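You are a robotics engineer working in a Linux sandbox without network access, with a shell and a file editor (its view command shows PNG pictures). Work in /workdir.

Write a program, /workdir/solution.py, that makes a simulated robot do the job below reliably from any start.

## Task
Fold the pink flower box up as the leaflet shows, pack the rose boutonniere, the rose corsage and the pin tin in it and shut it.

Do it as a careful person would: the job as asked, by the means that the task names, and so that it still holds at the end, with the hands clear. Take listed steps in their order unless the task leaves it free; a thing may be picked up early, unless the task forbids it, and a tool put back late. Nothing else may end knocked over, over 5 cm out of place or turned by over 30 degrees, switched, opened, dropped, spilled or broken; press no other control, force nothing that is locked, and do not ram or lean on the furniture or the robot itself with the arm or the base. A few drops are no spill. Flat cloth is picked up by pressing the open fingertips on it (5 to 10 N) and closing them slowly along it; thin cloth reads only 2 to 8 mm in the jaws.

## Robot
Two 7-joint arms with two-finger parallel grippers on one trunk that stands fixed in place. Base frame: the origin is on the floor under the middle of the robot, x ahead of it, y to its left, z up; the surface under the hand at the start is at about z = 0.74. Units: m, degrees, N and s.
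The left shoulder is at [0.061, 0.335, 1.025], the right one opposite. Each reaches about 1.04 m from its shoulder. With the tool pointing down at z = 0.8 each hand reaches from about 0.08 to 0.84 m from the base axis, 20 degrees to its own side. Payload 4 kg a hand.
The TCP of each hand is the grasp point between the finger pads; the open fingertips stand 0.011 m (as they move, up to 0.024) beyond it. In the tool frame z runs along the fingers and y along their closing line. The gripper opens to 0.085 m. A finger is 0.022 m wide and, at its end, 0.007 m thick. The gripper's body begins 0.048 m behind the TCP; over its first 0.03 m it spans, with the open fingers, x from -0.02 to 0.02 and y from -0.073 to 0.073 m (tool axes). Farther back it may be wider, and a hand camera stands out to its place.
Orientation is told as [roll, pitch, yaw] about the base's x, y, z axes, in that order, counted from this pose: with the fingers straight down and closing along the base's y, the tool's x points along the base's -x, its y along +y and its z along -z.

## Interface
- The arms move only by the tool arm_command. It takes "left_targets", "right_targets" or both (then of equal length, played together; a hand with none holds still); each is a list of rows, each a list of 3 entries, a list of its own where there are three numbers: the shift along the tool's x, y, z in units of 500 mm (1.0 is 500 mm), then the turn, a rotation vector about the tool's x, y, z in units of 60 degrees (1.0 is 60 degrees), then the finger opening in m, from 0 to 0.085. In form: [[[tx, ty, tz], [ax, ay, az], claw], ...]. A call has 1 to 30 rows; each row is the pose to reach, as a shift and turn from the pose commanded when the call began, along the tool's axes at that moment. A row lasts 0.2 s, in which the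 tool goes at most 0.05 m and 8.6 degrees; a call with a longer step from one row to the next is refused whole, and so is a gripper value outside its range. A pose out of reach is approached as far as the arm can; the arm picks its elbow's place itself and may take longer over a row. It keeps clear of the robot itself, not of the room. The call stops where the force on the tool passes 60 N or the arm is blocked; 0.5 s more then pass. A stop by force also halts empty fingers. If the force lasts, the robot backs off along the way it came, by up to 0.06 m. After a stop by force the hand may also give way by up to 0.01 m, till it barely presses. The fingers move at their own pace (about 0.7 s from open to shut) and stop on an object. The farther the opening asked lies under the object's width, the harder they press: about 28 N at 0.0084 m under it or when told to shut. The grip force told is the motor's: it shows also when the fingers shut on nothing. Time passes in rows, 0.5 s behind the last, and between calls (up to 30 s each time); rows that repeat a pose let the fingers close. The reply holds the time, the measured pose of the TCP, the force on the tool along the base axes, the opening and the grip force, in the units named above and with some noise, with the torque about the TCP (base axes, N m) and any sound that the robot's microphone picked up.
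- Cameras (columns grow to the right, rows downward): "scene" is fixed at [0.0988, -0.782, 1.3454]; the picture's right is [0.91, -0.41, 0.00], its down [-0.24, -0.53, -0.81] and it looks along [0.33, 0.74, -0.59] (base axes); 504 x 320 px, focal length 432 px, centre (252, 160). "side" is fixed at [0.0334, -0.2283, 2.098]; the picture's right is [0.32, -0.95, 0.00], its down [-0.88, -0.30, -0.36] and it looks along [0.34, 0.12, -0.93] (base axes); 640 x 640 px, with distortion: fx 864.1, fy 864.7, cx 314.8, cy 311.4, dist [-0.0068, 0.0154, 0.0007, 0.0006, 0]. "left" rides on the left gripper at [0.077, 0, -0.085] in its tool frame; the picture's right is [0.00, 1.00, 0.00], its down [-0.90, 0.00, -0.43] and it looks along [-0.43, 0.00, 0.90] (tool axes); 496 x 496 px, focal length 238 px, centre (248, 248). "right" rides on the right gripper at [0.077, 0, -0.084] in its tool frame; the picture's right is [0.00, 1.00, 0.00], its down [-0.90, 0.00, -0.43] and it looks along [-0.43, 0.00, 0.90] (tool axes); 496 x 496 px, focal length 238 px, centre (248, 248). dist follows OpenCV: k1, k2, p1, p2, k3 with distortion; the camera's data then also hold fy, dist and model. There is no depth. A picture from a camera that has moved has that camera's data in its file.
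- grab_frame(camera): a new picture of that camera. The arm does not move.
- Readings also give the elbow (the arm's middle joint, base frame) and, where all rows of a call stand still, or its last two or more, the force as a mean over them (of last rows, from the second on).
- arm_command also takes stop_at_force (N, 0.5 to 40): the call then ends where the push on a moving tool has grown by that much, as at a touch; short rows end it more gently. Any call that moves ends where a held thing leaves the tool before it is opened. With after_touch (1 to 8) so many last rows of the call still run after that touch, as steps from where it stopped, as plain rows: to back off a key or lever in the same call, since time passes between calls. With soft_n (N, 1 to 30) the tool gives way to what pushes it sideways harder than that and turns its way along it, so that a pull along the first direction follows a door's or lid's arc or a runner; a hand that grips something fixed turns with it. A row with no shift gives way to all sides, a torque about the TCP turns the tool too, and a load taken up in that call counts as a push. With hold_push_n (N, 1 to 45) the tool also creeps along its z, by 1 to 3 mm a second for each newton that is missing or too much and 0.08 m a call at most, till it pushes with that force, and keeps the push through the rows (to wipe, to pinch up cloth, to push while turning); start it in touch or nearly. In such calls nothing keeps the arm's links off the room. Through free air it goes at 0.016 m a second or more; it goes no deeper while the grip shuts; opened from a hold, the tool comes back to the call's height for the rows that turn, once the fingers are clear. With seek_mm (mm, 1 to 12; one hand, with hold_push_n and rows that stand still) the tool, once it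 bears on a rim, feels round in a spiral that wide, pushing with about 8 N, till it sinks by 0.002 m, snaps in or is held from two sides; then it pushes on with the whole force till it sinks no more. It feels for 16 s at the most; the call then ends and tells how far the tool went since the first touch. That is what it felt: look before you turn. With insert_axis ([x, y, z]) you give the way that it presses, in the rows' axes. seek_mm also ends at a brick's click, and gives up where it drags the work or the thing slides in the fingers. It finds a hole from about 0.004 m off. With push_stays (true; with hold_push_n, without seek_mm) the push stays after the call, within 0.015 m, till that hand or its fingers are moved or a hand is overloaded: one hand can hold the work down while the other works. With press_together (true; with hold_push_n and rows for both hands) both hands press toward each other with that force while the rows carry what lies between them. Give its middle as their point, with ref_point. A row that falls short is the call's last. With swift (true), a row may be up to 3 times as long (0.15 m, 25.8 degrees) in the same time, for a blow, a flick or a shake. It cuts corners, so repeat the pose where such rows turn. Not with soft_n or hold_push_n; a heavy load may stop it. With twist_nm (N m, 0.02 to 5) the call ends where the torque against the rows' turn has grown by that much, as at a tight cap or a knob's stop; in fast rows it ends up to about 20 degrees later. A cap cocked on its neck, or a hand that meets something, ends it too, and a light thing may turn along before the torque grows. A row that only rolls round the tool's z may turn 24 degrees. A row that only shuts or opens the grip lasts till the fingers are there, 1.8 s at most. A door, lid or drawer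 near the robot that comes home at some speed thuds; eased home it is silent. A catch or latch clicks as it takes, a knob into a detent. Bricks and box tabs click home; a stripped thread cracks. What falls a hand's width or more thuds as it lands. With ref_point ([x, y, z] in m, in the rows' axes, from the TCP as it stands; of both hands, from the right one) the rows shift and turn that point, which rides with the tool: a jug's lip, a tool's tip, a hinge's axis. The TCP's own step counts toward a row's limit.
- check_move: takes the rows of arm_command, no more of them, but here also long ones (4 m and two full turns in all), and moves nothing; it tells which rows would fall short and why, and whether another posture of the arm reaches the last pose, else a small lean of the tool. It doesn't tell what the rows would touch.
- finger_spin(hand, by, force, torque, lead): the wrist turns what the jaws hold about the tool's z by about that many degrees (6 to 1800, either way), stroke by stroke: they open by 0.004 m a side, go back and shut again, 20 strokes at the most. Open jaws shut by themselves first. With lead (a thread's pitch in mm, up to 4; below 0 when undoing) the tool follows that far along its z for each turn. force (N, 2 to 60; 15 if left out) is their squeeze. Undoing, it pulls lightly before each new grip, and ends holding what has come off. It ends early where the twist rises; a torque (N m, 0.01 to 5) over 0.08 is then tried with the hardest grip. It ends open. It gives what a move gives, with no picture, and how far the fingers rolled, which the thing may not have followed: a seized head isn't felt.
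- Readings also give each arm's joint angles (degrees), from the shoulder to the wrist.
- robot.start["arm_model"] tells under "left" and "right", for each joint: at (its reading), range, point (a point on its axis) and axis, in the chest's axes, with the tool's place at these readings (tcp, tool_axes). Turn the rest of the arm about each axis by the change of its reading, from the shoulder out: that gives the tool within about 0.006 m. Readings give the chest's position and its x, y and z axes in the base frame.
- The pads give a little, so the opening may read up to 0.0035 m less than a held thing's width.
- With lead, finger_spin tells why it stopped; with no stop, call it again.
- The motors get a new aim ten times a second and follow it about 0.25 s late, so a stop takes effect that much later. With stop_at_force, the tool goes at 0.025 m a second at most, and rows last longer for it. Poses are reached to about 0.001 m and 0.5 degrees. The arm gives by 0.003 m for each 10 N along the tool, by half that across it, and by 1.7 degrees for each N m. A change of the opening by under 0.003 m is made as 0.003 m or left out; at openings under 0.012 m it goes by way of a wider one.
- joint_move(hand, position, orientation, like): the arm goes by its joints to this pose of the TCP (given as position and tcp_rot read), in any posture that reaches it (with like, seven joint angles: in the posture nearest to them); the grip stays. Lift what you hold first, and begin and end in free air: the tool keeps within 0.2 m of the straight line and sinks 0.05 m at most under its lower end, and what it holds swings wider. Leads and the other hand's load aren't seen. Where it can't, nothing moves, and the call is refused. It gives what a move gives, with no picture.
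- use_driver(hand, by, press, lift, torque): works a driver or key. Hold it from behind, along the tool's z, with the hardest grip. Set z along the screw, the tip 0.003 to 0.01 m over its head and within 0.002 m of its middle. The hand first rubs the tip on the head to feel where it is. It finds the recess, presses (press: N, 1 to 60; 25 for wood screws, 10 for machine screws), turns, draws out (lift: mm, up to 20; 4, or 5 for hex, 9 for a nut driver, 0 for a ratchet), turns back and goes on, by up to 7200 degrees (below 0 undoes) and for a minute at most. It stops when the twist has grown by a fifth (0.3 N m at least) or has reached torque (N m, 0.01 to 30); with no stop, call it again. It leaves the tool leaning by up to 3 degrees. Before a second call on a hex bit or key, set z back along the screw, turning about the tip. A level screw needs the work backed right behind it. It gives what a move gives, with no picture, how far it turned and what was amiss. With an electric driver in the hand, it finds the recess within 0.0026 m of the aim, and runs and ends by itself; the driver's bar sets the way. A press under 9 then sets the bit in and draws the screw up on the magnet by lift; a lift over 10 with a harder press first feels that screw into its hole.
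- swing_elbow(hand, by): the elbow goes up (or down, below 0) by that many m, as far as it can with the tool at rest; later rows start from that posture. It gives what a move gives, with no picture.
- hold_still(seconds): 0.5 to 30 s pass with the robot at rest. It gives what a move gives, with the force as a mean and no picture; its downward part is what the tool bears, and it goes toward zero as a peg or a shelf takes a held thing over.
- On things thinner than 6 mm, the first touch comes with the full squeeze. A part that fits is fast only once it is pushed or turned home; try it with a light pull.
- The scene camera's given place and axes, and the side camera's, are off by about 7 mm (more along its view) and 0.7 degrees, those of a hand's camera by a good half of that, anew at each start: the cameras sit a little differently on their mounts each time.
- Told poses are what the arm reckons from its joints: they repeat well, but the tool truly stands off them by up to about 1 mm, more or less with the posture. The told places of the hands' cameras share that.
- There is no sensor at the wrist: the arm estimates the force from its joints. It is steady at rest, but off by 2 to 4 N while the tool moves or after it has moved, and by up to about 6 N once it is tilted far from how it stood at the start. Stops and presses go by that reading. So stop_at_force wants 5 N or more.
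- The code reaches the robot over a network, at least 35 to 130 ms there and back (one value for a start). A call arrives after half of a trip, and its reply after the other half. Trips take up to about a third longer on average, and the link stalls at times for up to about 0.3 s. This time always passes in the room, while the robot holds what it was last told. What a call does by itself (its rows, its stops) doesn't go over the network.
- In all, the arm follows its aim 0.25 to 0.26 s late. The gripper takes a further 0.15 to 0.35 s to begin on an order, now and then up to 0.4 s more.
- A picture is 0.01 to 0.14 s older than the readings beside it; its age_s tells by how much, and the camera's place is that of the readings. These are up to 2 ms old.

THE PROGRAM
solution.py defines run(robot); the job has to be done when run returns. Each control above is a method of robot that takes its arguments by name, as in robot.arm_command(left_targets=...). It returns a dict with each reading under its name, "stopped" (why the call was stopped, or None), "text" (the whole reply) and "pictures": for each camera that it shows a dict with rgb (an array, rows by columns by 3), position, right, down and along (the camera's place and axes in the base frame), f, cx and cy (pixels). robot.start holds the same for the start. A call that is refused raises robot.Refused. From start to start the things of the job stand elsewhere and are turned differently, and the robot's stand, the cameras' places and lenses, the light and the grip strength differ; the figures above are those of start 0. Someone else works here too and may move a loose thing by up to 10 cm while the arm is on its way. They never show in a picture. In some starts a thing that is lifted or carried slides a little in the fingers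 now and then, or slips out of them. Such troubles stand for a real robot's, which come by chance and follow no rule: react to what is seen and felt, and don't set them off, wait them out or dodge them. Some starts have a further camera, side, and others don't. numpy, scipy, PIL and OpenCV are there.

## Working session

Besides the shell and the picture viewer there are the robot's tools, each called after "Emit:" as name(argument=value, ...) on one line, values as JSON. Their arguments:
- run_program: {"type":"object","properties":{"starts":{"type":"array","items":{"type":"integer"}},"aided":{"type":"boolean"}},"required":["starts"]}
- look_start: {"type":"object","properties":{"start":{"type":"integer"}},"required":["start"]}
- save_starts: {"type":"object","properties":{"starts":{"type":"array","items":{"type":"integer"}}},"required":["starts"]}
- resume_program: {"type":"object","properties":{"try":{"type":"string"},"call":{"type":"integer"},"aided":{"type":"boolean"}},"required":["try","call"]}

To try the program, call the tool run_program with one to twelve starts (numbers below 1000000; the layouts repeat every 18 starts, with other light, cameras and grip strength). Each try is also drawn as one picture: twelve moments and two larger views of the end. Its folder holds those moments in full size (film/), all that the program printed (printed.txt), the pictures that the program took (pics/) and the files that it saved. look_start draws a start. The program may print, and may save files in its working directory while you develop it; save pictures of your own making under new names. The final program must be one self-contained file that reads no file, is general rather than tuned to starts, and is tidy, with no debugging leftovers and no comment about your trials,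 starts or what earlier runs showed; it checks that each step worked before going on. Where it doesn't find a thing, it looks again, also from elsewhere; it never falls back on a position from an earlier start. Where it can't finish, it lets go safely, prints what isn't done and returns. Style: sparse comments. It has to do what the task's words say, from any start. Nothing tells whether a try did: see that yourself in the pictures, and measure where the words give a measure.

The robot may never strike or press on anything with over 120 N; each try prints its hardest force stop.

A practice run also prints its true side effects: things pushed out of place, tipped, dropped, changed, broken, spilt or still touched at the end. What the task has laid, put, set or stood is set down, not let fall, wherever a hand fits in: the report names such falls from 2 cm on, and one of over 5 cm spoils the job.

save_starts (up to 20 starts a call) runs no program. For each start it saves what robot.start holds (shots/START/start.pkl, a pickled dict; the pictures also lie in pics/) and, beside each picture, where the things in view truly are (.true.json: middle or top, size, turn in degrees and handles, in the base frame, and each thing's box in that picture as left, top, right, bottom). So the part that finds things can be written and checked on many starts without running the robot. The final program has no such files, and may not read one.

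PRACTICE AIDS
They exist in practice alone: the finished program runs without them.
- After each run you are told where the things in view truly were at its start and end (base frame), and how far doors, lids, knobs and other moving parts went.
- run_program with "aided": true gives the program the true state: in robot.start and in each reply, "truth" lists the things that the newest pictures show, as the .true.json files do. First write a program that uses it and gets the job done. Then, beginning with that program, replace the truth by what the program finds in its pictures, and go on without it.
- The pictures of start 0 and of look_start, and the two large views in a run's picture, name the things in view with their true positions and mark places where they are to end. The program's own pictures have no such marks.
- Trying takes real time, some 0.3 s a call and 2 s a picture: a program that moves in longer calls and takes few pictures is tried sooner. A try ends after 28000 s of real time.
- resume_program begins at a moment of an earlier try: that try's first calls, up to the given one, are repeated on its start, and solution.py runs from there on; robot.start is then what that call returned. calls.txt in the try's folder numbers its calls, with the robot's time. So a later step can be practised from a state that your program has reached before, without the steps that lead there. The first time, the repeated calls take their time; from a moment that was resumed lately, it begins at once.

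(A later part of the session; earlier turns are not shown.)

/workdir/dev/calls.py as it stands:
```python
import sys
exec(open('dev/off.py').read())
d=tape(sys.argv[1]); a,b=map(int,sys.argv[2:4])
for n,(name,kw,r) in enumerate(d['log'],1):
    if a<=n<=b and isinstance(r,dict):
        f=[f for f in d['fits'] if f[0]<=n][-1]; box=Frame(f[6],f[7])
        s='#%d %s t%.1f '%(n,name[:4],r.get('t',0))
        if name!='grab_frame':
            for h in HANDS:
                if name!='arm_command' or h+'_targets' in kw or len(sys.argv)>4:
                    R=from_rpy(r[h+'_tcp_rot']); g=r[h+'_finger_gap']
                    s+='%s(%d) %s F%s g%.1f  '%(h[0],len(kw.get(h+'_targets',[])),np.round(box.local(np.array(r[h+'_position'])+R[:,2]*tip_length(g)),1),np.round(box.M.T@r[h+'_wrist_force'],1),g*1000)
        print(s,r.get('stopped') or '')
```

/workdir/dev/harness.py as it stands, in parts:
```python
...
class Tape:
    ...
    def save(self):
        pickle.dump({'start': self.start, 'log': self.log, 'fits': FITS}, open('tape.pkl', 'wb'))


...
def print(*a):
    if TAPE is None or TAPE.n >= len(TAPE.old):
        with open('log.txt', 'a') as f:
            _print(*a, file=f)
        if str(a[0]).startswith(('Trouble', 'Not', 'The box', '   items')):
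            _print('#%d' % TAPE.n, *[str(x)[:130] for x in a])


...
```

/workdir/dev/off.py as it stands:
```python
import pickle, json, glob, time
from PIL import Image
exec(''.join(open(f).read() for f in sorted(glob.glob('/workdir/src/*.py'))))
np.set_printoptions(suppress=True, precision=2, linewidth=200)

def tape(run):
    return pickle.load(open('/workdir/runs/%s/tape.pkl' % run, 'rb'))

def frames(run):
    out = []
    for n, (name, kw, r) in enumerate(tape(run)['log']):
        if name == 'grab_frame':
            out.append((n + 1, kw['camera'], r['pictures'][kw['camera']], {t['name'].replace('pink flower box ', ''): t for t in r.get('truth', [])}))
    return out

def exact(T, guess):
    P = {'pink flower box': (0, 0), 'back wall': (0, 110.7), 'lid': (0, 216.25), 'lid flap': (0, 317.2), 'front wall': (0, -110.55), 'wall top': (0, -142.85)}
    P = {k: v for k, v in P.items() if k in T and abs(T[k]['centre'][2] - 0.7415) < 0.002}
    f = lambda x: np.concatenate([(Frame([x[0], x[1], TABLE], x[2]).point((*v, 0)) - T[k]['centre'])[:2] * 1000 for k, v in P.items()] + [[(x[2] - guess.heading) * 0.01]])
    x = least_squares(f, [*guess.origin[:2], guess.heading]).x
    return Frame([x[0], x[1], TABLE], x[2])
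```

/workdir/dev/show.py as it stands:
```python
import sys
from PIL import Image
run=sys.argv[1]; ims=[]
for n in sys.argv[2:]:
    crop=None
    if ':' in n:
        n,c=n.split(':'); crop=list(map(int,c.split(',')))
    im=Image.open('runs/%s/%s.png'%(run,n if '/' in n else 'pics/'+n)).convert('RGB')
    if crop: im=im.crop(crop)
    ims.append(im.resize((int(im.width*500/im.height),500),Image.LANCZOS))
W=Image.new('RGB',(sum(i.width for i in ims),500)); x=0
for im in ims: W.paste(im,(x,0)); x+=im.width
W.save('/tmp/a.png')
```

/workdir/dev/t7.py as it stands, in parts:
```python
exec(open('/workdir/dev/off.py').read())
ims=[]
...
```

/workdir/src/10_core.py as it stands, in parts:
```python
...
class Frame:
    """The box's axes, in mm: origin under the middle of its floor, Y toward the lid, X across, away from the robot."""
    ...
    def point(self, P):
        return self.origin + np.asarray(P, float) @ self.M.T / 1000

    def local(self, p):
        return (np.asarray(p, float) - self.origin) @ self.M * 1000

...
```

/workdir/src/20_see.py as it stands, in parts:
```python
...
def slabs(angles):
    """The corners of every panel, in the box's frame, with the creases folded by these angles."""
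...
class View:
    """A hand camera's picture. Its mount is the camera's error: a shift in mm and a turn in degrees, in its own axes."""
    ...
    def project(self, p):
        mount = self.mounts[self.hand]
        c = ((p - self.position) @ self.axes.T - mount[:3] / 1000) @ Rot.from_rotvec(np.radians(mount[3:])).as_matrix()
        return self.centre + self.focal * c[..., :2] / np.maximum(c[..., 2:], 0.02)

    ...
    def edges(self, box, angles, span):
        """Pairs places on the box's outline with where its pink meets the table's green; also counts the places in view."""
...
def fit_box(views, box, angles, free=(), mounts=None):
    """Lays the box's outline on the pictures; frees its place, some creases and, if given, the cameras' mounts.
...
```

```bash
cd /workdir && sed -n '/shutting/,$p' runs/047_start14/log.txt | cut -c1-230; python3 dev/calls.py 047_start14 428 451 all | cut -c1-170; echo; python3 dev/calls.py 047_start0 428 452 all | cut -c1-170
```

```text
#424 t=785 shutting the lid
  #429 fit2 0.84 [ 0.451 -0.063] 88.3 back=39 w-=105 w+=88 flap=62 | T fw=90 iw=98 lfe=90 llw=86 ls=90 lf=63 rfe=90 rlw=86 rs=90 wt=81 | off [ 1.3 -1. ] -0.3 t0
  #451 fit2 0.74 [ 0.454 -0.06 ] 88.7 back=85 w-=105 w+=88 flap=90 lid=92 | T fw=90 iw=97 lfe=90 llw=88 ls=90 lid=67 lf=39 rfe=90 rlw=88 rs=90 wt=82 | off [-1.  -1.5] 0.3 t0
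Trouble in shutting the lid: the lid hasn't stayed shut
  #457 fit2 0.53 [ 0.452 -0.061] 88.8 back=35 w-=101 w+=96 flap=62 | T fw=90 iw=97 lfe=90 llw=88 lid=67 lf=39 rfe=90 rlw=88 wt=82 | off [0.9 0.2] 0.2 t0
  #457 fit2 0.59 [ 0.453 -0.061] 88.7 back=53 w-=95 w+=87 flap=62 lid=185 | T fw=90 iw=97 lfe=90 llw=88 lid=67 lf=39 rfe=90 rlw=88 wt=82 | off [ 0.4 -0.4] 0.3 t0
  #461 fit2 0.53 [ 0.455 -0.06 ] 88.7 back=43 w-=95 w+=87 flap=62 lid=185 | T fw=90 iw=97 lfe=90 llw=88 ls=90 lid=67 lf=39 rfe=90 rlw=88 rs=90 wt=82 | off [-1.6 -1. ] 0.3 t0
Trouble in shutting the lid: the box isn't seen where it should be
  #467 fit2 0.70 [ 0.453 -0.061] 88.8 back=1 w-=95 w+=87 flap=62 lid=185 | T fw=90 iw=97 lfe=90 llw=88 lid=67 lf=39 rfe=90 rlw=88 wt=82 | off [0.  0.2] 0.2 t0
  #467 fit2 0.81 [ 0.453 -0.061] 88.7 back=54 w-=134 w+=86 flap=62 lid=100 | T fw=90 iw=97 lfe=90 llw=88 lid=67 lf=39 rfe=90 rlw=88 wt=82 | off [ 0.1 -0.1] 0.3 t0
  #471 fit2 0.82 [ 0.453 -0.061] 88.7 back=72 w-=133 w+=79 flap=40 lid=83 | T fw=90 iw=97 lfe=90 llw=88 ls=90 lid=67 lf=39 rfe=90 rlw=88 rs=90 wt=82 | off [-0.1 -0.4] 0.3 t0
  #494 fit2 0.78 [ 0.455 -0.049] 88.8 back=85 w-=133 w+=79 flap=90 lid=90 | T fw=90 iw=97 lfe=90 llw=88 ls=90 lid=67 lf=38 rfe=90 rlw=88 rs=90 wt=82 | off [-1.9 -0.8] -0.8 t0
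   items bout [18. 12. 16.] t3 cors [ -4. -30.  18.] t0 in [-0. 61. 13.] t0
The box is folded, packed and shut.
#428 grab t0.0  
#429 grab t0.0  
#430 arm_ t799.6 l(9) [ -0.4 235.5  91. ] F[-0.   0.6  0.4] g0.0  r(0) [   2.1 -132.5  199.5] F[ 1.9  1.5 -1.6] g0.0   
#431 arm_ t802.8 l(0) [ -0.4 235.5  91.1] F[-0.   0.8 -0.3] g0.0  r(13) [ -0.3 -92.   40.5] F[1.  0.9 0. ] g0.0   
#432 arm_ t807.0 l(18) [  0.3 120.8  99.9] F[ 0.3  2.2 -0.9] g0.0  r(0) [ -0.2 -92.3  40.8] F[1.2 0.9 0. ] g0.0   
#433 arm_ t811.5 l(19) [ 0.8 59.4 69.7] F[0.4 2.9 1.8] g0.0  r(0) [ -0.  -93.5  41. ] F[ 0.7 -1.8  0.4] g0.0   
#434 arm_ t813.8 l(0) [ 0.9 58.5 69.5] F[0.1 1.2 1.2] g0.0  r(8) [  -0.  -122.6  104.6] F[-0.1  0.7 -1.5] g0.0   
#435 arm_ t815.7 l(0) [ 0.9 58.5 69.4] F[0.1 1.  1.4] g0.0  r(6) [  0.2 -96.6  97.5] F[ 0.4 -0.4 -0.6] g0.0   
#436 arm_ t817.1 l(0) [ 0.9 59.2 68.9] F[0.3 1.7 1.3] g0.0  r(4) [ -0.2 -87.4  88.8] F[ 0.9 -1.1 -0.7] g0.0   
#437 arm_ t818.5 l(0) [ 1.3 61.6 69.4] F[-0.5  4.9  2.5] g0.0  r(4) [  0.7 -80.5  86.9] F[-1.6 -8.3  6. ] g0.0   
#438 arm_ t819.8 l(0) [ 1.2 61.7 69.6] F[-0.5  5.1  2.8] g0.0  r(3) [  3.  -82.5  80.3] F[ -0.9 -12.1  15.2] g0.0   
#439 arm_ t821.0 l(0) [ 1.2 61.7 69.7] F[-0.6  5.3  3. ] g0.0  r(3) [  4.4 -86.4  69.8] F[  0.9 -11.8  14.5] g0.0   
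#440 arm_ t823.6 l(0) [ 0.9 58.5 68.7] F[-0.4 -1.3  1.9] g0.0  r(10) [ -0.  -64.3 121.1] F[-0.2  0.5 -0.4] g0.0   
#441 arm_ t826.7 l(0) [ 0.2 59.5 67.3] F[-0.3 -0.6 -0.5] g0.0  r(12) [  0.2 -64.3  69.1] F[-1.  -0.1  9.2] g0.0   
#442 arm_ t827.9 l(0) [ 0.2 59.5 67.3] F[-0.3 -0.6 -0.5] g0.0  r(3) [  0.2 -64.4  68.7] F[-0.3  0.5 12.7] g0.0   
#443 hold t838.5 l(0) [ 0.2 59.5 67.3] F[-0.2 -0.6 -0.5] g0.0  r(0) [  0.3 -64.6  68.3] F[-0.9 -0.8 13.2] g0.0   
#444 arm_ t839.7 l(0) [ 0.3 59.5 67.4] F[-0.3 -0.1  0.1] g0.0  r(3) [ -0.3 -65.1 130.4] F[ 0.1  1.5 -1. ] g0.0   
#445 arm_ t841.1 l(3) [ -0.   58.7 128.2] F[-0.5  0.1 -0.1] g0.0  r(0) [ -0.3 -64.9 130. ] F[ 0.1  1.5 -0.9] g0.0   
#446 arm_ t842.5 l(0) [ -0.2  59.1 128.3] F[-0.5 -0.  -0.1] g0.0  r(3) [ -0.3 -64.7 200.2] F[ 0.3  0.9 -2.3] g0.0   
#447 arm_ t843.8 l(0) [ -0.2  59.  128.4] F[-0.3  0.8  0.1] g0.0  r(3) [  -0.1 -129.8  200.3] F[-0.1  1.  -1.1] g0.0   
#448 arm_ t845.1 l(3) [  0.1  58.7 198.6] F[ 0.4  1.  -1.6] g0.0  r(0) [  -0.3 -130.   200.1] F[ 0.2  1.  -1.1] g0.0   
#449 arm_ t847.6 l(9) [ -0.3 299.3 229.5] F[-0.   1.4 -1.7] g0.0  r(0) [  -0.3 -129.9  200.1] F[ 0.2  0.7 -0.8] g0.0   
#450 grab t0.0  
#451 grab t0.0  

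#428 grab t0.0  
#429 grab t0.0  
#430 arm_ t763.4 l(9) [ -0.1 235.4  92.7] F[-0.5  0.1  1.6] g0.0  r(0) [   3.1 -129.7  198.7] F[ 0.9 -1.1  0.2] g0.0   
#431 arm_ t766.6 l(0) [  0.1 236.   92.9] F[-0.8 -0.3  1.2] g0.0  r(13) [ -0.2 -91.8  39.8] F[1.7 0.4 0.3] g0.0   
#432 arm_ t770.7 l(18) [  0.4 120.4 102.2] F[-0.4 -0.1  1.5] g0.0  r(0) [ -0.  -92.2  39.9] F[ 1.5 -0.6  0.5] g0.0   
#433 arm_ t775.1 l(19) [ 1.  58.8 72. ] F[0.1 0.8 3.7] g0.0  r(0) [  0.2 -93.5  39.8] F[ 0.8 -3.1 -0.4] g0.0   
#434 arm_ t777.2 l(0) [ 1.  58.5 71.6] F[ 0.6 -1.   3.4] g0.0  r(8) [   0.3 -122.5  104.1] F[ 1.  -0.1 -1.5] g0.0   
#435 arm_ t779.0 l(0) [ 0.9 58.5 71.6] F[ 0.5 -0.6  3.7] g0.0  r(6) [  0.1 -96.7  96.6] F[ 1.4 -1.7  0.5] g0.0   
#436 arm_ t780.4 l(0) [ 1.  59.  71.2] F[ 0.5 -0.3  3.4] g0.0  r(4) [ -0.1 -87.   87.3] F[ 2.7 -1.2 -1.4] g0.0   
#437 arm_ t781.7 l(0) [ 0.9 59.9 70.7] F[0.6 0.8 3.3] g0.0  r(4) [  0.2 -76.2  82.4] F[ 0.3 -4.7  0.5] g0.0   
#438 arm_ t782.9 l(0) [ 0.  59.1 69.7] F[0.1 0.2 1.2] g0.0  r(3) [  1.  -76.5  71.6] F[ 0.2 -2.8  1.2] g0.0   
#439 arm_ t784.0 l(0) [ 0.4 59.  70. ] F[ 0.6 -0.1  0.9] g0.0  r(3) [  0.1 -80.   61. ] F[ 0.  -1.8  1. ] g0.0   
#440 arm_ t786.6 l(0) [ 0.3 59.1 70. ] F[ 0.2 -0.3  1.1] g0.0  r(10) [  0.2 -63.7 120.6] F[ 0.3 -1.8 -0.9] g0.0   
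#441 arm_ t789.6 l(0) [ 0.3 59.  69.7] F[ 0.3 -0.5  0.1] g0.0  r(12) [  0.1 -64.4  64.3] F[ 0.1 -0.6 -0.3] g0.0   
#442 arm_ t790.9 l(0) [ 0.1 59.  69.8] F[ 0.4 -0.5  0.1] g0.0  r(4) [ -0.  -63.8  63.5] F[-2.8 -2.4 12.3] g0.0   
#443 arm_ t792.1 l(0) [ 0.1 59.1 69.7] F[ 0.4 -0.5  0.2] g0.0  r(3) [  0.  -63.6  63.6] F[ 0.2 -1.2 13.6] g0.0   
#444 hold t802.6 l(0) [ 0.1 59.1 69.7] F[ 0.4 -0.6  0.1] g0.0  r(0) [ -0.1 -63.6  63.6] F[ 0.5 -1.5 13.6] g0.0   
#445 arm_ t803.8 l(0) [ 0.3 59.  69.6] F[ 0.4 -0.5  0.2] g0.0  r(3) [ -2.6 -64.  128.9] F[ 0.6 -1.3 -1.1] g0.0   
#446 arm_ t805.0 l(3) [ -0.2  59.2 130.5] F[ 0.  -0.1  0.7] g0.0  r(0) [ -2.4 -63.9 129.1] F[ 1.  -1.2 -0.7] g0.0   
#447 arm_ t806.1 l(0) [  0.1  59.2 130.4] F[ 0.  -0.2  0.6] g0.0  r(3) [ -2.4 -64.3 199.4] F[ 0.7  0.  -1.8] g0.0   
#448 arm_ t807.3 l(0) [  0.2  59.1 130.6] F[-0.1 -0.1  0.6] g0.0  r(3) [  -0.1 -129.9  199. ] F[ 0.4 -1.5  0. ] g0.0   
#449 arm_ t808.4 l(3) [  0.5  59.  200.8] F[-0.9 -1.3  1.2] g0.0  r(0) [   0.  -129.5  199. ] F[ 0.  -1.4  0.1] g0.0   
#450 arm_ t810.8 l(9) [ -0.2 299.5 230.3] F[0.1 0.  0.9] g0.0  r(0) [  -0.1 -129.4  199.1] F[ 0.7 -0.6  1. ] g0.0   
#451 grab t0.0  
#452 grab t0.0  
```

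```bash
cd /workdir && ls runs/047_start14/pics | grep png | tail -24 | tr '\n' ' '; ls runs/047_start14/film; sed -n '430,442p' runs/047_start14/calls.txt | cut -c1-150; python3 dev/show.py 047_start14 $(ls runs/047_start14/pics | grep png | tail -12 | head -2 | sed 's/.png//') $(ls runs/047_start14/pics | grep png | tail -14 | head -1 | sed 's/.png//')
```

```text
422_left.png 435_left.png 436_right.png 442_left.png 447_left.png 448_right.png 452_right.png 465_left.png 466_right.png 472_right.png 478_right.png 479_left.png 501_right.png 502_left.png 507_left.png 508_right.png 511_right.png 512_left.png 517_left.png 518_right.png 521_right.png 522_left.png 546_right.png 547_left.png 00_0s.png
01_50s.png
02_77s.png
03_117s.png
04_166s.png
05_240s.png
06_304s.png
07_421s.png
08_580s.png
09_757s.png
10_840s.png
11_936s.png
430 799.6 s arm_command
431 802.8 s arm_command
432 807.0 s arm_command
433 811.5 s arm_command
434 813.8 s arm_command
435 815.7 s arm_command
436 817.1 s arm_command
437 818.5 s arm_command
438 819.8 s arm_command
439 821.0 s arm_command
440 823.6 s arm_command
441 826.7 s arm_command
442 827.9 s arm_command
```

View /tmp/a.png

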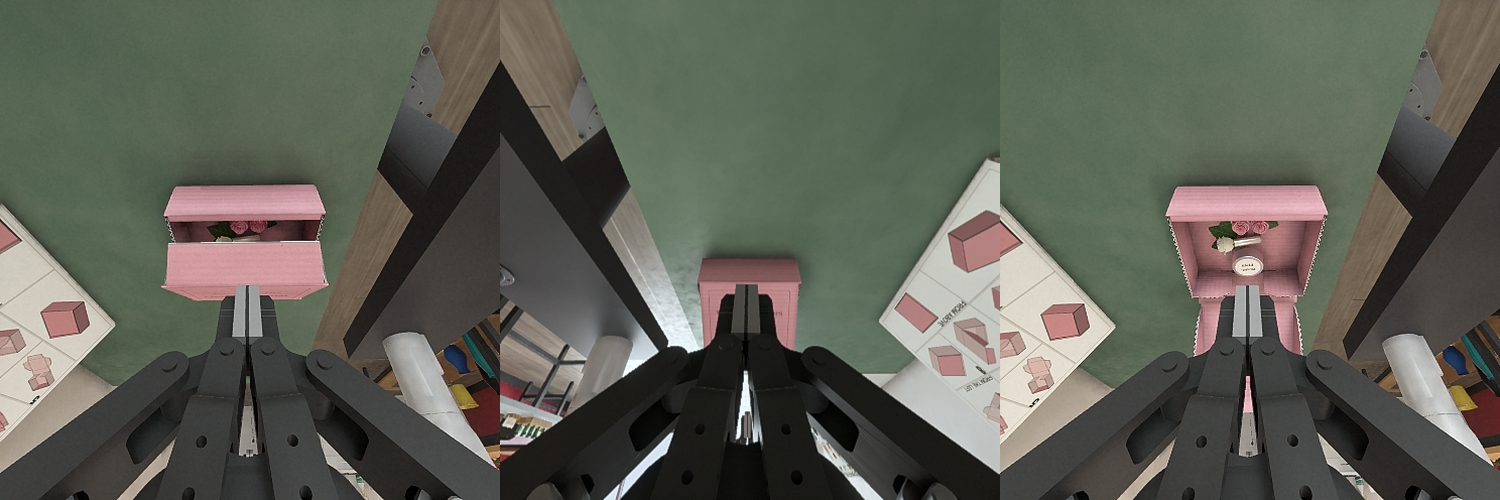

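```bash
cd /workdir && grep -B3 -A1 "Trouble" runs/047_start17/log.txt | cut -c1-210 | head -40; echo; grep -h " fit" runs/047_start2/log.txt | cut -c1-110 | tail -22;  echo; grep -B2 "Trouble in stand" runs/047_start14/log.txt | cut -c1-200
```

```text
  #168 fit1 1.00 [0.503 0.058] -88.2 s-=87 s+=84 | T lbe=84 lfe=82 ls=81 rbe=85 rfe=84 rs=84 | off [-0.1  1.6] 0.2 t0
  #191 out 11889/12287 | T iw=4 lbe=84 lfe=82 ls=81 rbe=85 rfe=84 rs=84 wt=18 | off [-0.   0.6] 0.2 t0
  #193 out 13491/14055 | T lbe=84 lfe=82 ls=81 rbe=85 rfe=84 rs=84 wt=18 | off [-0.   0.6] 0.2 t0
Trouble in raising the front wall: the card hasn't stayed as it was folded
  #201 fit2 0.88 [0.502 0.056] -88.1 s-=87 s+=83 | T iw=4 lfe=82 rfe=84 wt=18 | off [-0.3 -0.5] 0.1 t0
--
  #243 stopped in row 2 (left hand): the held thing left the tool; the commanded pose is now the measured one
  #260 out 4439/4506 | T fw=52 iw=27 lbe=84 lfe=87 ls=90 rbe=84 rfe=87 rs=90 wt=38 | off [-1.1 -8.2] 0.3 t0
  #263 out 2374/2403 | T fw=52 iw=27 lbe=84 lfe=87 ls=90 rbe=84 rfe=87 rs=90 wt=38 | off [-1.1 -9.2] 0.3 t0
Trouble in locking the front wall: the card hasn't stayed as it was folded
  #271 fit2 0.97 [0.501 0.054] -87.8 s-=92 s+=93 front=50 inner=15 | T fw=52 iw=27 lfe=87 rfe=87 wt=38 | off [ 0.4 -0.6] -0.2 t0
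--
  #317 fit1 0.86 [0.497 0.057] -87.7 | T fw=90 iw=98 lbe=84 lfe=90 rbe=84 wt=81 | off [ 2.3 -0.2] -0.3 t0
  #324 out 10012/11175 | T fw=90 iw=98 lbe=84 rbe=84 rfe=90 wt=81 | off [ 2.3 -0.2] -0.3 t0
  #327 out 7757/8548 | T fw=90 iw=98 lbe=84 rbe=84 rfe=90 wt=81 | off [ 2.3 -0.2] -0.3 t0
Trouble in creasing the back wall: the card hasn't stayed as it was folded
  #335 fit2 0.84 [0.5   0.057] -88.4 | T fw=90 iw=98 lfe=90 rfe=90 wt=81 | off [-1.7  0.2] 0.4 t0
--
  #491 spot left [0.717 0.47 ] -51 | T ([0.718, 0.47, 0.755], -47.0, 0)
  #495 spot left [0.717 0.473] 129 | T ([0.718, 0.47, 0.755], -47.0, 0)
  #501 stopped in row 2 (left hand): the held thing left the tool; the commanded pose is now the measured one
Trouble in packing the rose corsage: stopped in row 2 (left hand): the held thing left the tool; the commanded pose is now the measured one
  #507 fit2 0.98 [0.496 0.063] -87.9 back=39 w-=92 w+=92 flap=63 | T fw=90 iw=98 lfe=90 llw=86 lf=62 rfe=90 rlw=89 wt=81 | off [0.5 1.8] -0.1 t0

  #53 fit1 1.00 [0.456 0.08 ] -88.0 | T  | off [0.6 1.4] 0.0 t0
  #131 fit2 0.70 [0.456 0.08 ] -88.0 s-=96 s+=90 | T lbe=-36 lfe=84 ls=84 rbe=-41 rfe=84 rs=85 | off [-0.2  1.
  #136 fit1 0.98 [0.456 0.08 ] -87.9 s-=83 s+=87 | T lbe=-36 lfe=84 ls=84 rbe=-41 rfe=84 rs=85 | off [-0.   1.
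  #165 fit2 0.82 [0.455 0.081] -87.7 s-=92 s+=85 | T lbe=85 lfe=84 ls=83 rbe=85 rfe=84 rs=85 | off [-0.1  0.9]
  #170 fit1 0.99 [0.455 0.082] -87.9 s-=87 s+=86 | T lbe=85 lfe=84 ls=83 rbe=85 rfe=84 rs=85 | off [0.8 1.1] -
  #226 fit2 0.91 [0.455 0.086] -87.9 | T fw=90 iw=98 lbe=85 lfe=90 rfe=90 wt=81 | off [-0.2  2.4] -0.1 t0
  #231 fit1 0.90 [0.451 0.084] -87.7 | T fw=90 iw=98 lbe=85 lfe=90 rbe=85 wt=81 | off [3.9 0.6] -0.3 t0
  #280 fit2 0.72 [0.454 0.086] -88.1 back=34 w-=88 | T bw=38 iw=98 lbe=86 ls=90 rbe=86 rlw=82 rs=90 wt=81 | of
  #286 fit1 0.94 [0.455 0.086] -87.9 back=28 w-=86 | T bw=38 iw=98 lbe=86 ls=90 rbe=86 rlw=82 rs=90 wt=81 | of
  #334 fit2 0.48 [0.454 0.088] -88.0 back=34 w-=87 w+=88 flap=65 | T fw=90 iw=98 lfe=90 llw=86 ls=90 lf=64 rfe
  #340 fit2 0.73 [0.456 0.078] -88.6 back=35 w-=87 w+=90 flap=-6 | T fw=90 iw=98 lfe=90 llw=86 ls=90 lf=64 rfe
  #340 fit2 0.37 [ 0.46  -0.003] -93.3 back=37 w-=101 w+=96 flap=64 | T fw=90 iw=98 lfe=90 llw=86 ls=90 lf=64 
  #343 fit2 0.74 [0.455 0.089] -88.2 back=38 w-=87 w+=88 flap=-6 | T bw=38 fw=90 lbe=86 llw=86 ls=90 lf=64 rbe
  #354 fit2 0.80 [0.452 0.089] -87.9 back=41 w-=89 w+=87 flap=-6 | T bw=39 fw=90 lbe=86 llw=86 ls=90 lf=63 rbe
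  #374 fit2 0.89 [0.453 0.088] -88.1 back=40 w-=89 w+=93 flap=-6 | T bw=39 fw=90 iw=98 lbe=86 lfe=90 ls=90 rbe
  #403 fit2 0.36 [0.452 0.088] -88.2 back=39 w-=111 w+=89 flap=-6 | T bw=39 fw=90 iw=98 lbe=86 lfe=90 ls=90 rb
  #409 fit2 0.65 [0.456 0.089] -89.0 back=39 w-=87 w+=90 flap=-6 | T fw=90 iw=98 lfe=90 llw=86 lf=63 rfe=90 rl
  #413 fit2 0.41 [0.452 0.089] -88.3 back=38 w-=111 w+=88 flap=-6 | T bw=39 fw=90 iw=98 lbe=86 lfe=90 ls=90 rb
  #419 fit2 0.67 [0.456 0.089] -89.0 back=39 w-=87 w+=91 flap=-6 | T fw=90 iw=98 lfe=90 llw=86 lf=63 rfe=90 rl
  #423 fit2 0.38 [0.452 0.089] -88.3 back=39 w-=111 w+=88 flap=-6 | T bw=39 fw=90 iw=98 lbe=86 lfe=90 ls=90 rb
  #429 fit2 0.67 [0.456 0.089] -89.0 back=39 w-=87 w+=91 flap=-6 | T fw=90 iw=98 lfe=90 llw=86 lf=63 rfe=90 rl
  #433 fit2 0.38 [0.452 0.089] -88.3 back=38 w-=107 w+=88 flap=-6 | T bw=39 fw=90 iw=98 lbe=86 lfe=90 ls=90 rb

#313 t=603 standing the box on its floor
  #319 fit2 0.53 [ 0.454 -0.063] 88.7 back=30 w-=90 w+=88 flap=65 | T fw=90 iw=98 lfe=90 llw=86 ls=90 lf=63 rfe=90 rlw=86 rs=90 wt=81 | off [ 0.1 18.2] 0.3 t37
Trouble in standing the box on its floor: the box isn't seen where it should be
```

```bash
cd /workdir && cat > dev/ov.py <<'E'
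import sys
exec(open('/workdir/dev/off.py').read())
t=tape(sys.argv[1]); ims=[]
for arg in sys.argv[2:]:
    n=int(arg); f=[f for f in t['fits'] if f[0]==n][0]
    box=Frame(f[6],f[7])
    for name,kw,r in [c for c in t['log'][:n] if c[0]=='grab_frame'][-f[1]:]:
        v=View(r['pictures'][kw['camera']],kw['camera'],f[10])
        im=np.uint8(np.clip(v.rgb,0,255)).copy()
        im[~(v.pink|v.green)&(v.clear>0)]//=2
        im=cv2.resize(im,None,fx=2,fy=2)
        for pts in slabs(f[8]).values():
            cv2.polylines(im,[cv2.convexHull(np.int32(v.project(box.point(pts))*2))],True,(0,0,255),1)
        ends,share,normal,seen,k=v.edges(box,f[8],3)
        for p in seen: cv2.circle(im,tuple(np.int32(p*2)),2,(255,255,0),-1)
        c=np.clip(np.int32(v.project(box.point((0,80,30)))*2),330,992-330)
        ims.append(cv2.resize(im[c[1]-330:c[1]+330,c[0]-330:c[0]+330],(450,450),interpolation=cv2.INTER_AREA)); print(n,len(seen),k)
Image.fromarray(np.hstack(ims)).save('/tmp/a.png')
E
python3 dev/ov.py 047_start2 334 403
```

```text
334 34 118
334 88 108
403 26 89
403 47 84
```

View /tmp/a.png

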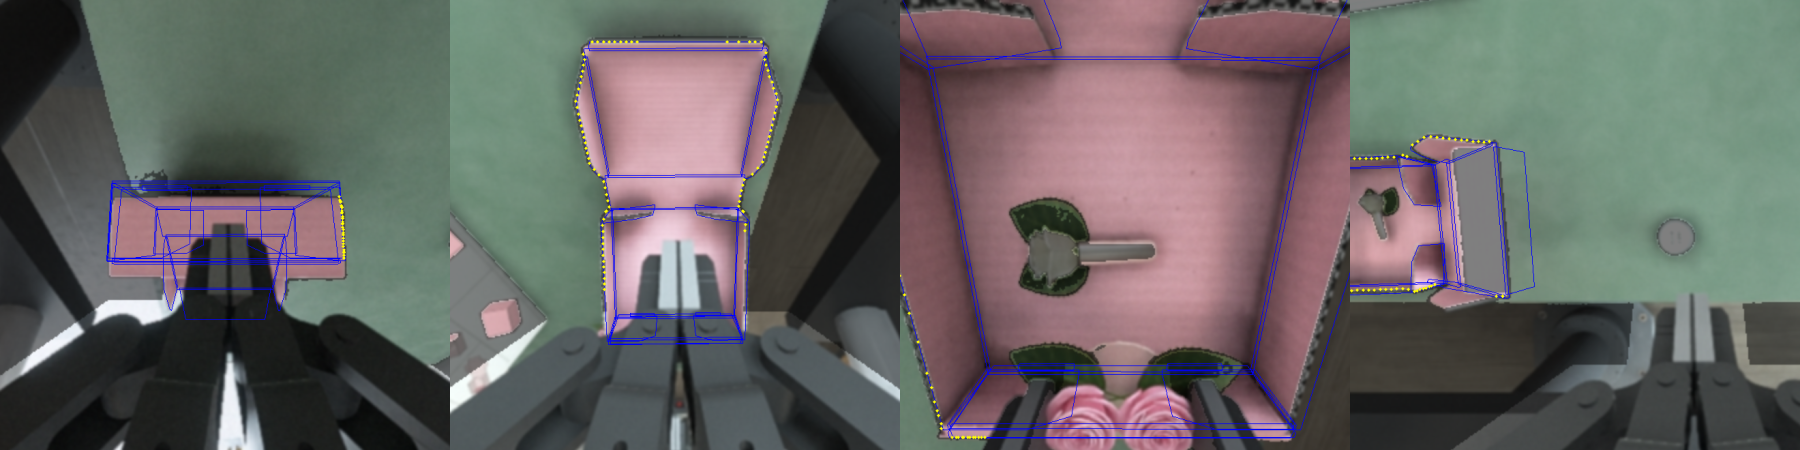

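```bash
cd /workdir && cat > dev/t8.py <<'E'
import sys,os
from multiprocessing import Pool
exec(open('/workdir/dev/off.py').read())
NOM={'back':38,'flap':63,('wing',-1):86,('wing',1):86}
def one(run):
    t=tape(run); out=[]
    for f in t['fits']:
        n,k,o,h,ang=f[:5]
        if k>2 or not ang or 'lid' in ang: continue
        fr=[c for c in t['log'][:n] if c[0]=='grab_frame'][-k:]
        views=[View(r['pictures'][kw['camera']],kw['camera'],f[10]) for _,kw,r in fr]
        T={x['name'].replace('pink flower box ',''):x for _,_,r in fr for x in r['truth']}
        ang=dict(ang); locked=ang.get('front')==90
        for a in ang:
            if a in NOM: ang[a]=NOM[a]
            elif a[0]=='side' and not locked: ang[a]=87
            elif a=='front' and not locked: ang[a]=42
            elif a=='inner' and not locked: ang[a]=15
        if 'pink flower box' in T and (T['pink flower box']['tilt']>10)!=bool(ang.get('tipped')): continue
        views=[v for v in views if v.position[2]>0.935 or len(views)==1] or views
        loose=[name for name in ang if not locked and (name in ('front','inner') or name[0]=='side')]
        res=[]
        for free in (f[5],loose):
            box,a,found=fit_box(views,Frame(o,h),ang,free)
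            if ang.get('tipped'): e=box.local(T['lid']['centre'])[:2]-(0,216.25) if 'lid' in T else np.zeros(2)
            else: e=box.local(T['pink flower box']['centre'])[:2] if 'pink flower box' in T else np.zeros(2)
            res+=[found,np.abs(e).max()]
        B=Frame(o,h)
        wrong=max(fit_box(views,Frame(B.point(d),h),ang,loose)[2] if np.linalg.norm(fit_box(views,Frame(B.point(d),h),ang,loose)[0].origin-box.origin)>0.008 else 0 for d in ((0,50,0),(0,-50,0),(50,0,0)))
        out.append((run,n,len(views),f[9],*res,wrong))
    return out
runs=[os.path.basename(d) for p in sys.argv[1:] for d in sorted(glob.glob('runs/'+p))]
with Pool(6) as P: R=sum(P.map(one,runs),[])
A=np.array([r[3:] for r in R])
print(len(R)); print('cols old, free(found,err), fixed(found,err), wrong'); 
for q in (0,2,10,50,90,98,100): print(q,np.percentile(A,q,axis=0))
for r in R:
    if r[6]<0.62 or r[7]>4: print(r[:3],np.array(r[3:]))
E
nproc; time python3 dev/t8.py '047_*' '035_*'
```

```text
2
219
cols old, free(found,err), fixed(found,err), wrong
0 [0.32 0.1  0.   0.1  0.   0.  ]
2 [0.44 0.42 0.1  0.34 0.1  0.  ]
10 [0.7  0.67 0.38 0.62 0.39 0.12]
50 [0.89 0.93 1.5  0.9  1.53 0.24]
90 [0.99 1.   3.96 0.99 4.48 0.4 ]
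98 [1.   1.   9.99 1.   8.75 0.56]
100 [ 1.    1.   52.58  1.   56.32  0.92]
('047_start0', 325, 2) [0.95 0.94 7.91 0.91 5.96 0.23]
('047_start14', 319, 2) [0.53 0.96 6.53 0.91 4.12 0.21]
('047_start14', 325, 2) [ 0.93  0.93 14.23  0.97  4.98  0.21]
('047_start14', 328, 2) [0.92 0.91 3.89 0.87 4.48 0.21]
('047_start14', 457, 2) [0.53 0.56 0.77 0.52 1.33 0.34]
('047_start15', 335, 2) [0.87 0.86 3.21 0.69 5.3  0.22]
('047_start15', 346, 2) [0.9  0.9  1.65 0.62 7.89 0.21]
('047_start15', 395, 2) [0.63 0.6  1.99 0.59 1.91 0.41]
('047_start15', 435, 2) [0.9  0.9  1.98 0.6  7.47 0.21]
('047_start17', 206, 1) [0.76 0.56 7.25 0.56 7.25 0.37]
('047_start17', 212, 1) [0.65 0.65 7.21 0.65 7.21 0.4 ]
('047_start17', 529, 2) [0.65 0.66 2.92 0.61 2.78 0.44]
('047_start2', 334, 2) [0.48 0.88 6.06 0.85 5.58 0.26]
('047_start2', 340, 2) [0.73 0.91 5.82 0.88 4.71 0.21]
('047_start2', 343, 2) [0.74 0.7  0.69 0.84 4.96 0.19]
('047_start2', 354, 2) [0.8  0.79 2.71 0.98 5.04 0.23]
('047_start2', 403, 1) [0.36 0.6  6.74 0.6  1.19 0.17]
('047_start2', 413, 1) [0.41 0.63 8.16 0.62 1.8  0.26]
('047_start2', 423, 1) [0.38 0.61 6.54 0.62 1.58 0.32]
('047_start2', 433, 1) [0.38 0.63 6.87 0.62 0.92 0.21]
('047_start22', 321, 2) [0.94 0.93 8.94 0.77 4.38 0.25]
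('047_start22', 332, 2) [0.88 0.87 2.67 0.61 5.21 0.24]
('047_start22', 425, 2) [0.86 0.86 2.8  0.63 5.16 0.27]
('035_start0', 243, 1) [0.96 0.42 0.55 0.42 0.55 0.31]
('035_start11', 348, 1) [0.97 0.29 0.7  0.29 0.7  0.22]
('035_start14', 268, 1) [0.9  0.42 9.23 0.42 9.23 0.31]
('035_start14', 274, 1) [ 0.93  0.42 10.42  0.42 10.42  0.34]
('035_start16', 398, 2) [0.88 0.88 1.83 0.61 4.23 0.19]
('035_start16', 474, 2) [0.51 0.88 1.98 0.59 4.57 0.18]
('035_start16', 480, 2) [ 0.58  0.35 52.58  0.3  52.08  0.92]
('035_start16', 484, 2) [ 0.63  0.1  35.9   0.1  34.24  0.73]
('035_start16', 514, 2) [ 0.32  0.45 29.66  0.29 56.32  0.53]
('035_start2', 254, 1) [1.   0.3  3.98 0.3  3.98 0.37]
('035_start4', 333, 2) [0.9  0.91 8.51 0.73 4.49 0.18]
('035_start4', 344, 2) [0.87 0.87 0.99 0.68 5.35 0.22]
('035_start4', 424, 2) [0.89 0.88 1.08 0.7  5.37 0.2 ]
('035_start9', 252, 1) [0.74 0.54 3.22 0.54 3.22 0.61]
('035_start9', 307, 1) [0.76 0.43 2.9  0.43 2.9  0.45]
('035_start9', 312, 1) [0.58 0.58 0.91 0.58 0.91 0.07]
('035_start9', 330, 1) [0.61 0.59 0.93 0.59 0.93 0.47]
real	1m10.968s
user	2m18.783s
sys	0m1.065s
```

```bash
cd /workdir && python3 dev/calls.py 047_start17 171 190 | cut -c1-110; echo; python3 dev/calls.py 047_start17 213 230 | cut -c1-110
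```

```text
#171 arm_ t322.3 l(4) [  -0.5 -214.2   -0. ] F[ 0.2 -1.   3.4] g0.0   
#172 arm_ t323.5 l(3) [  -0.5 -214.2   -0.3] F[-0.2 -1.5  4.1] g0.0   
#173 arm_ t324.9 l(4) [   0.3 -208.9   -0.2] F[-1.6 -4.4  5.6] g0.0   
#174 arm_ t326.1 l(3) [  -0.1 -208.3   -0.5] F[-1.3 -8.3  5.5] g0.0   
#175 arm_ t327.4 l(3) [  -0.1 -208.    -0.5] F[-1.2 -9.4  4.9] g0.0   
#176 arm_ t331.4 l(17) [  -0.1 -187.7   53.2] F[-0.3 -7.9  1.6] g0.0   
#177 arm_ t332.9 l(5) [  -0.6 -221.    24.9] F[-0.3 -1.   0.4] g0.0   
#178 arm_ t334.6 l(5) [  -0.3 -217.6    1.7] F[ 1.7 -0.1  1.4] g0.0   
#179 arm_ t335.8 l(3) [  -0.4 -214.6    2.1] F[ 0.8 -3.6 -0.1] g0.0   
#180 arm_ t337.0 l(3) [  -0.3 -213.8    1.8] F[-0.7 -5.6  0.8] g0.0   
#181 arm_ t338.2 l(3) [  -0.4 -207.3   21.1] F[ -0.6 -13.1   2.1] g0.0   
#182 arm_ t339.6 l(4) [  -0.3 -186.5   45.9] F[-0.8 -9.9  4. ] g0.0   
#183 arm_ t341.1 l(4) [  -0.2 -159.4   63.5] F[-1.7 -1.3 -0.4] g0.0   
#184 arm_ t342.5 l(4) [  -0.5 -131.8   76.4] F[-0.4 -2.8  0.5] g0.0   
#185 arm_ t343.9 l(4) [  -0.1 -102.9   81.7] F[-0.3 -1.  -1.1] g0.0   
#186 arm_ t345.5 l(5) [  0.4 -74.4  78.8] F[-0.6 -0.6 -0.2] g0.0   
#187 arm_ t346.9 l(4) [ -0.4 -56.3  61.5] F[-0.7 -1.4  0.5] g0.0   
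#188 hold t352.5 l(0) [ -0.7 -56.2  61.5] F[-0.4 -1.4  0.5] g0.0  r(0) [ 1.5 34.1  5.8] F[ 1.   3.  23.9] g0.0
#189 arm_ t355.1 l(10) [  -0.1 -164.6   94.6] F[ 0.5 -0.4 -1.3] g0.0   
#190 arm_ t356.5 l(4) [  -0.3 -165.3  200.1] F[ 0.6 -2.2 -3.8] g0.0   

#213 arm_ t398.4 l(20) [  -0.6 -213.6   40.2] F[-0.4 -0.3  1.1] g0.0   
#214 arm_ t400.8 l(4) [  -1.  -216.3    4.4] F[-0.5 -4.4  2.6] g0.0   
#215 arm_ t402.2 l(4) [  -0.7 -216.6    0.2] F[-1.4 -4.6  2.3] g0.0   
#216 arm_ t403.4 l(3) [  -0.7 -216.8   -0.3] F[-1.4 -3.7  2.6] g0.0   
#217 arm_ t404.6 l(3) [  -0.7 -216.8   -0.3] F[-2.2 -3.9  5.7] g0.0   
#218 arm_ t406.0 l(4) [  -0.7 -216.4   -0.3] F[ -2.7 -12.8   7.4] g0.0   
#219 arm_ t407.2 l(3) [  -0.8 -216.3   -0.2] F[ -3.3 -14.5   7.6] g0.0   
#220 arm_ t411.2 l(17) [  -0.8 -188.5   53. ] F[-0.6 -5.5 -0.6] g0.0   
#221 arm_ t413.6 l(5) [   0.1 -221.3   25.2] F[-0.1 -0.1  1.4] g0.0   
#222 arm_ t415.2 l(5) [   0.1 -221.8    2.4] F[ 0.6 -6.8  2.4] g0.0   
#223 arm_ t416.4 l(3) [   0.1 -221.8    2.9] F[ -0.4 -12.3   3.1] g0.0   
#224 arm_ t417.6 l(3) [   0.3 -201.3   21.1] F[ 1.4 -7.2  2.4] g0.0   
#225 arm_ t419.0 l(4) [   0.4 -182.5   44.2] F[ 1.  -3.6 -0.8] g0.0   
#226 arm_ t420.6 l(4) [   0.1 -160.9   64. ] F[-1.7 -3.7 -1.7] g0.0   
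#227 arm_ t422.0 l(4) [   0.  -132.7   77.5] F[-0.3 -4.4 -1.6] g0.0   
#228 arm_ t423.4 l(4) [   0.5 -103.2   83.4] F[ 1.7 -4.7  2.2] g0.0   
#229 arm_ t425.0 l(5) [  0.6 -74.8  80.1] F[ 2.1 -2.2  1.1] g0.0   
#230 arm_ t426.4 l(4) [  0.8 -58.4  66.2] F[-0.2 -7.8  7.9] g0.0   
```

```bash
cd /workdir && for s in 0 2 14 15 22; do n=$(grep "raising the front" runs/047_start$s/log.txt | head -1 | sed 's/#\([0-9]*\) .*/\1/'); python3 dev/calls.py 047_start$s $n $((n+38)) | grep -A10 "(17)" | sed 's/arm_ t[0-9.]* //; s/g0.0//; s/[lr]([0-9]*) \[ *[-0-9.]* */[/; s/F\[ *[-0-9.]* */F[/; s/#[0-9]* //; s/  */ /g' | tr -d '\n' | cut -c1-330; echo; done; grep -h -A3 "raising the front" runs/047_start*/log.txt | grep -c . ; grep -h "out .*fw=[3-5]" runs/047_start*/log.txt | cut -c1-110 | awk 'NR%2'
```

```text
[-185.8 52.4] F[-6.7 0. ] [-221.1 25.3] F[-0.5 -1.5] [-217.7 2. ] F[-0.6 1.2] [-214.2 2.6] F[-1.5 0.6] [-213.9 2.8] F[-7.1 1.3] [-206.3 21.6] F[-14. 3.7] [-184.1 44.6] F[-5.1 1.5] [-160.3 64.3] F[-2.8 -0.6] [-132.1 77.4] F[-2.8 -1.9] [-102.6 83.1] F[-2.8 0.6] [-74.2 79.9] F[-2.5 -0.4] 

[-185.8 51.9] F[-6.7 2.6] [-221. 24.7] F[0.3 0.4] [-218.4 2.2] F[-1.3 0.6] [-214.8 1.7] F[-0.5 0.4] [-212.8 2.2] F[-5.8 0.7] [-212.7 2.7] F[-7.9 1.6] [-206.4 20.9] F[-14.4 6.6] [-184.5 45.1] F[-5.8 3.2] [-161.1 63.8] F[-3.6 0.4] [-133.3 76.9] F[-3.5 -0.8] [-104.4 82.3] F[-3.9 0.4] 

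[-186.1 52.2] F[-4.6 1. ] [-221. 25.3] F[1.6 -0.1] [-217.6 1.9] F[1.4 -0.3] [-214.3 2.4] F[0.5 -0.6] [-214.3 2.6] F[-4.4 0.4] [-206.7 21.8] F[-11.7 4.8] [-184.4 44.8] F[-4.5 1. ] [-159.5 63.9] F[-1.6 -1.7] [-132.7 77.8] F[-0.7 -0.8] [-102.5 83.5] F[-0.4 1.1] [-74.2 79.4] F[0.5 0.6] 

[-187.4 52.3] F[-5.7 0.1] [-221.4 25.3] F[0.5 -1.3] [-217.5 2.7] F[0.8 -0.1] [-214.5 2.1] F[1. -0.6] [-212.9 2.3] F[-2.9 -0.4] [-212.8 2.6] F[-4. -0.1] [-206.7 21.6] F[-9.6 1.5] [-185.5 45.8] F[-6.1 2.9] [-161.6 64.4] F[-2.5 -1. ] [-132.7 78.1] F[-1.4 -0.8] [-103.6 83.5] F[0.7 -0.3] 

[-183.4 50.7] F[-4.7 2.7] [-220.9 25.8] F[1.7 3.2] [-218. 2.2] F[-1.1 1.7] [-214.5 2.5] F[-1.4 0.5] [-211.9 2.2] F[-2.5 0.8] [-211.9 2.4] F[-6.8 1.6] [-203.3 21.3] F[-8.4 2.8] [-183.7 44.2] F[-3.4 2.4] [-160.1 64.5] F[-1.1 0.7] [-132.8 78. ] F[-1.9 3.1] [-102.8 83.5] F[-1.9 4.4] 

34
  #189 out 0/12198 | T fw=40 iw=5 lbe=85 lfe=84 ls=87 rbe=84 rfe=83 rs=86 wt=49 | off [ 1.2 -0.5] -0.5 t0
  #185 out 0/12914 | T fw=42 iw=5 lbe=84 lfe=85 ls=86 rbe=85 rfe=85 rs=86 wt=47 | off [-0.3 -1. ] -0.6 t0
  #195 out 304/13750 | T fw=36 iw=6 lbe=85 lfe=84 ls=87 rbe=83 rfe=83 rs=84 wt=49 | off [-0.1  1.2] -0.1 t0
  #234 out 0/12232 | T fw=51 iw=18 lbe=84 lfe=82 ls=83 rbe=84 rfe=84 rs=84 wt=28 | off [-1.1 -7.2] 0.3 t0
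  #260 out 4439/4506 | T fw=52 iw=27 lbe=84 lfe=87 ls=90 rbe=84 rfe=87 rs=90 wt=38 | off [-1.1 -8.2] 0.3 t0
  #194 out 234/14116 | T fw=38 iw=5 lbe=85 lfe=84 ls=87 rbe=85 rfe=84 rs=88 wt=50 | off [0.8 1.1] -0.1 t0
  #187 out 0/13141 | T fw=41 iw=9 lbe=85 lfe=84 ls=86 rbe=85 rfe=84 rs=86 wt=45 | off [-0.7  0.4] -0.3 t0
```

```bash
cd /workdir && python3 dev/calls.py 047_start17 236 258 | cut -c1-110; echo;  python3 dev/calls.py 047_start17 272 300 | cut -c1-110 | grep -v grab | sed -n '1,16p'; echo; python3 dev/calls.py 047_start17 318 323 all | cut -c1-150
```

```text
#236 grab t0.0  
#237 arm_ t443.9 l(17) [  -0.2 -174.9  125.1] F[-0.9 -0.5 -0.3] g0.0   
#238 arm_ t446.9 l(12) [   0.1 -160.1   67.1] F[ 1.4 -2.1  0.2] g40.5   
#239 arm_ t450.5 l(15) [  0.3 -78.4  62.4] F[ -2.4 -11.7   1.3] g42.0   
#240 arm_ t454.1 l(15) [  1.3 -64.   46. ] F[-1.7 -1.5 16.1] g63.3   
#241 arm_ t455.9 l(6) [  1.7 -66.5  33.4] F[-0.1 -4.4  9.2] g68.7   
#242 arm_ t457.4 l(5) [  1.6 -65.7  25. ] F[ 0.3 -2.3  4.6] g69.6   stopped in row 3 (left hand): the held thi
#243 arm_ t458.8 l(2) [  1.6 -66.3  23.8] F[-0.7 -1.7  5.8] g70.8  r(2) [ 0.1 25.4  6.4] F[-0.8 -0.1  2.9] g0.
#244 arm_ t459.6 l(1) [  1.8 -67.9  21.8] F[ 2.1 -0.1  6.6] g72.3  r(1) [ 0.3 25.1  5.9] F[-3.3  5.1 28.5] g0.
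#245 arm_ t461.0 l(4) [  1.8 -72.6  20.7] F[1.2 0.2 5.9] g72.0   
#246 arm_ t462.4 l(4) [  1.4 -76.   21.5] F[2.  2.1 5.9] g72.0   
#247 arm_ t463.8 l(4) [  0.6 -81.8  22.1] F[-0.8  2.4  5. ] g72.3   
#248 arm_ t466.2 l(9) [  0.3 -84.4  21.1] F[-1.2 -0.5  4.1] g72.3   
#249 arm_ t469.0 l(11) [  0.2 -84.2  20.8] F[-1.  -2.2  5.6] g72.0   
#250 arm_ t470.6 l(5) [  0.7 -73.4  18.4] F[ 1.2 -2.6  4.3] g66.0   
#251 arm_ t471.9 l(3) [  0.3 -73.8  87.7] F[-0.  -2.5  0.6] g32.4   
#252 arm_ t474.1 l(6) [ -0.2 -74.   87.6] F[ 0.2 -0.2  2.2] g0.0   
#253 arm_ t477.9 l(16) [ -0.2 -79.1  64.7] F[-0.3  0.1  3.4] g0.0   
#254 arm_ t479.3 l(4) [ -0.  -77.7  61.8] F[-1.8 -1.2  8.9] g0.0   
#255 arm_ t480.5 l(3) [  0.  -77.6  61.3] F[-1.2 -0.9 13.1] g0.0   
#256 arm_ t481.9 l(4) [ -0.2 -78.   59.7] F[-4.3 -1.9 21.3] g0.0   
#257 arm_ t483.1 l(3) [ -0.2 -78.1  59.6] F[-1.3  1.4 24.6] g0.0   
#258 arm_ t484.1 l(2) [ -4.1 -82.7  88.1] F[-1.7 -2.  -0.7] g0.0   

#272 arm_ t506.6 l(15) [   0.6 -130.5  196.9] F[-0.9 -1.4 -0.2] g0.0   
#273 arm_ t510.8 r(18) [  1.4  34.8 199.3] F[ 1.1 -1.6  0.7] g0.0   
#274 arm_ t512.4 r(5) [ 0.8 35.2 89.2] F[ 0.6 -1.9  1. ] g0.0   
#277 arm_ t516.9 r(5) [ 0.9 34.5 11.1] F[-0.3 -2.5  2. ] g0.0   
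#278 arm_ t518.5 r(5) [ 1.5 34.2  6.3] F[-2.9  0.1  9.3] g0.0   
#279 arm_ t520.1 r(5) [ 1.6 34.2  6. ] F[-4.6  2.9 22.3] g0.0   
#280 arm_ t521.4 r(3) [ 1.6 34.1  6. ] F[-1.   2.1 24.2] g0.0   
#281 arm_ t522.5 r(3) [ 1.6 34.1  5.9] F[-0.6  1.1 26.7] g0.0   
#283 arm_ t527.0 l(17) [   0.3 -176.2  123. ] F[-1.5 -0.4  0.6] g0.0   
#284 arm_ t530.0 l(12) [  -0.7 -161.2   65.2] F[ 0.1 -0.5  1.1] g39.9   
#285 arm_ t533.6 l(15) [ -0.4 -76.1  60.2] F[ 0.6 -4.4 -1.9] g40.5   
#286 arm_ t537.2 l(15) [ -0.2 -66.6  31. ] F[-1.8 -1.1  2.6] g40.5   
#287 arm_ t539.0 l(6) [ -0.3 -67.   20.5] F[0.6 0.9 3.6] g36.3   
#288 arm_ t540.6 l(5) [ -0.5 -69.6  10.5] F[-0.8 -1.3  5.6] g30.3   
#289 arm_ t542.0 l(4) [ -0.5 -71.    9.4] F[-1.4  4.8  5.6] g26.4   
#290 arm_ t543.4 l(4) [ -0.6 -76.5   9.8] F[-1.2  4.9  1.8] g19.5   

#318 arm_ t583.0 l(9) [  -0.3 -100.3   40.8] F[ 0.1 -1.   0.8] g0.0  r(0) [  3.8 251.6   5.5] F[ 0.5  3.2 29. ] g0.0   
#319 arm_ t584.2 l(3) [ -0.5 -98.5  41.4] F[-0.2 -3.6 -0.7] g0.0  r(0) [  3.8 251.6   5.5] F[ 0.6  3.  29.1] g0.0   
#320 arm_ t591.0 l(30) [ -0.2 118.2 167.4] F[-0.2 -3.6  0.6] g0.0  r(0) [  3.8 251.5   5.5] F[ 0.6  2.9 28.9] g0.0   
#321 hold t597.5 l(0) [ -0.1 118.1 167.7] F[-0.2 -3.6  0.7] g0.0  r(0) [  3.8 251.5   5.5] F[ 0.7  3.  29.2] g0.0   
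#322 arm_ t600.3 l(10) [ -0.2 -42.6 162.3] F[-0.1 -0.6 -0.2] g0.0  r(0) [  4.  251.4   5.5] F[ 0.5  3.2 29.3] g0.0   
#323 arm_ t601.3 l(2) [ -0.4 -41.9 197.2] F[-1.1 -2.6 -1.1] g0.0  r(0) [  3.9 251.4   5.5] F[ 0.3  3.5 29.5] g0.0   
```

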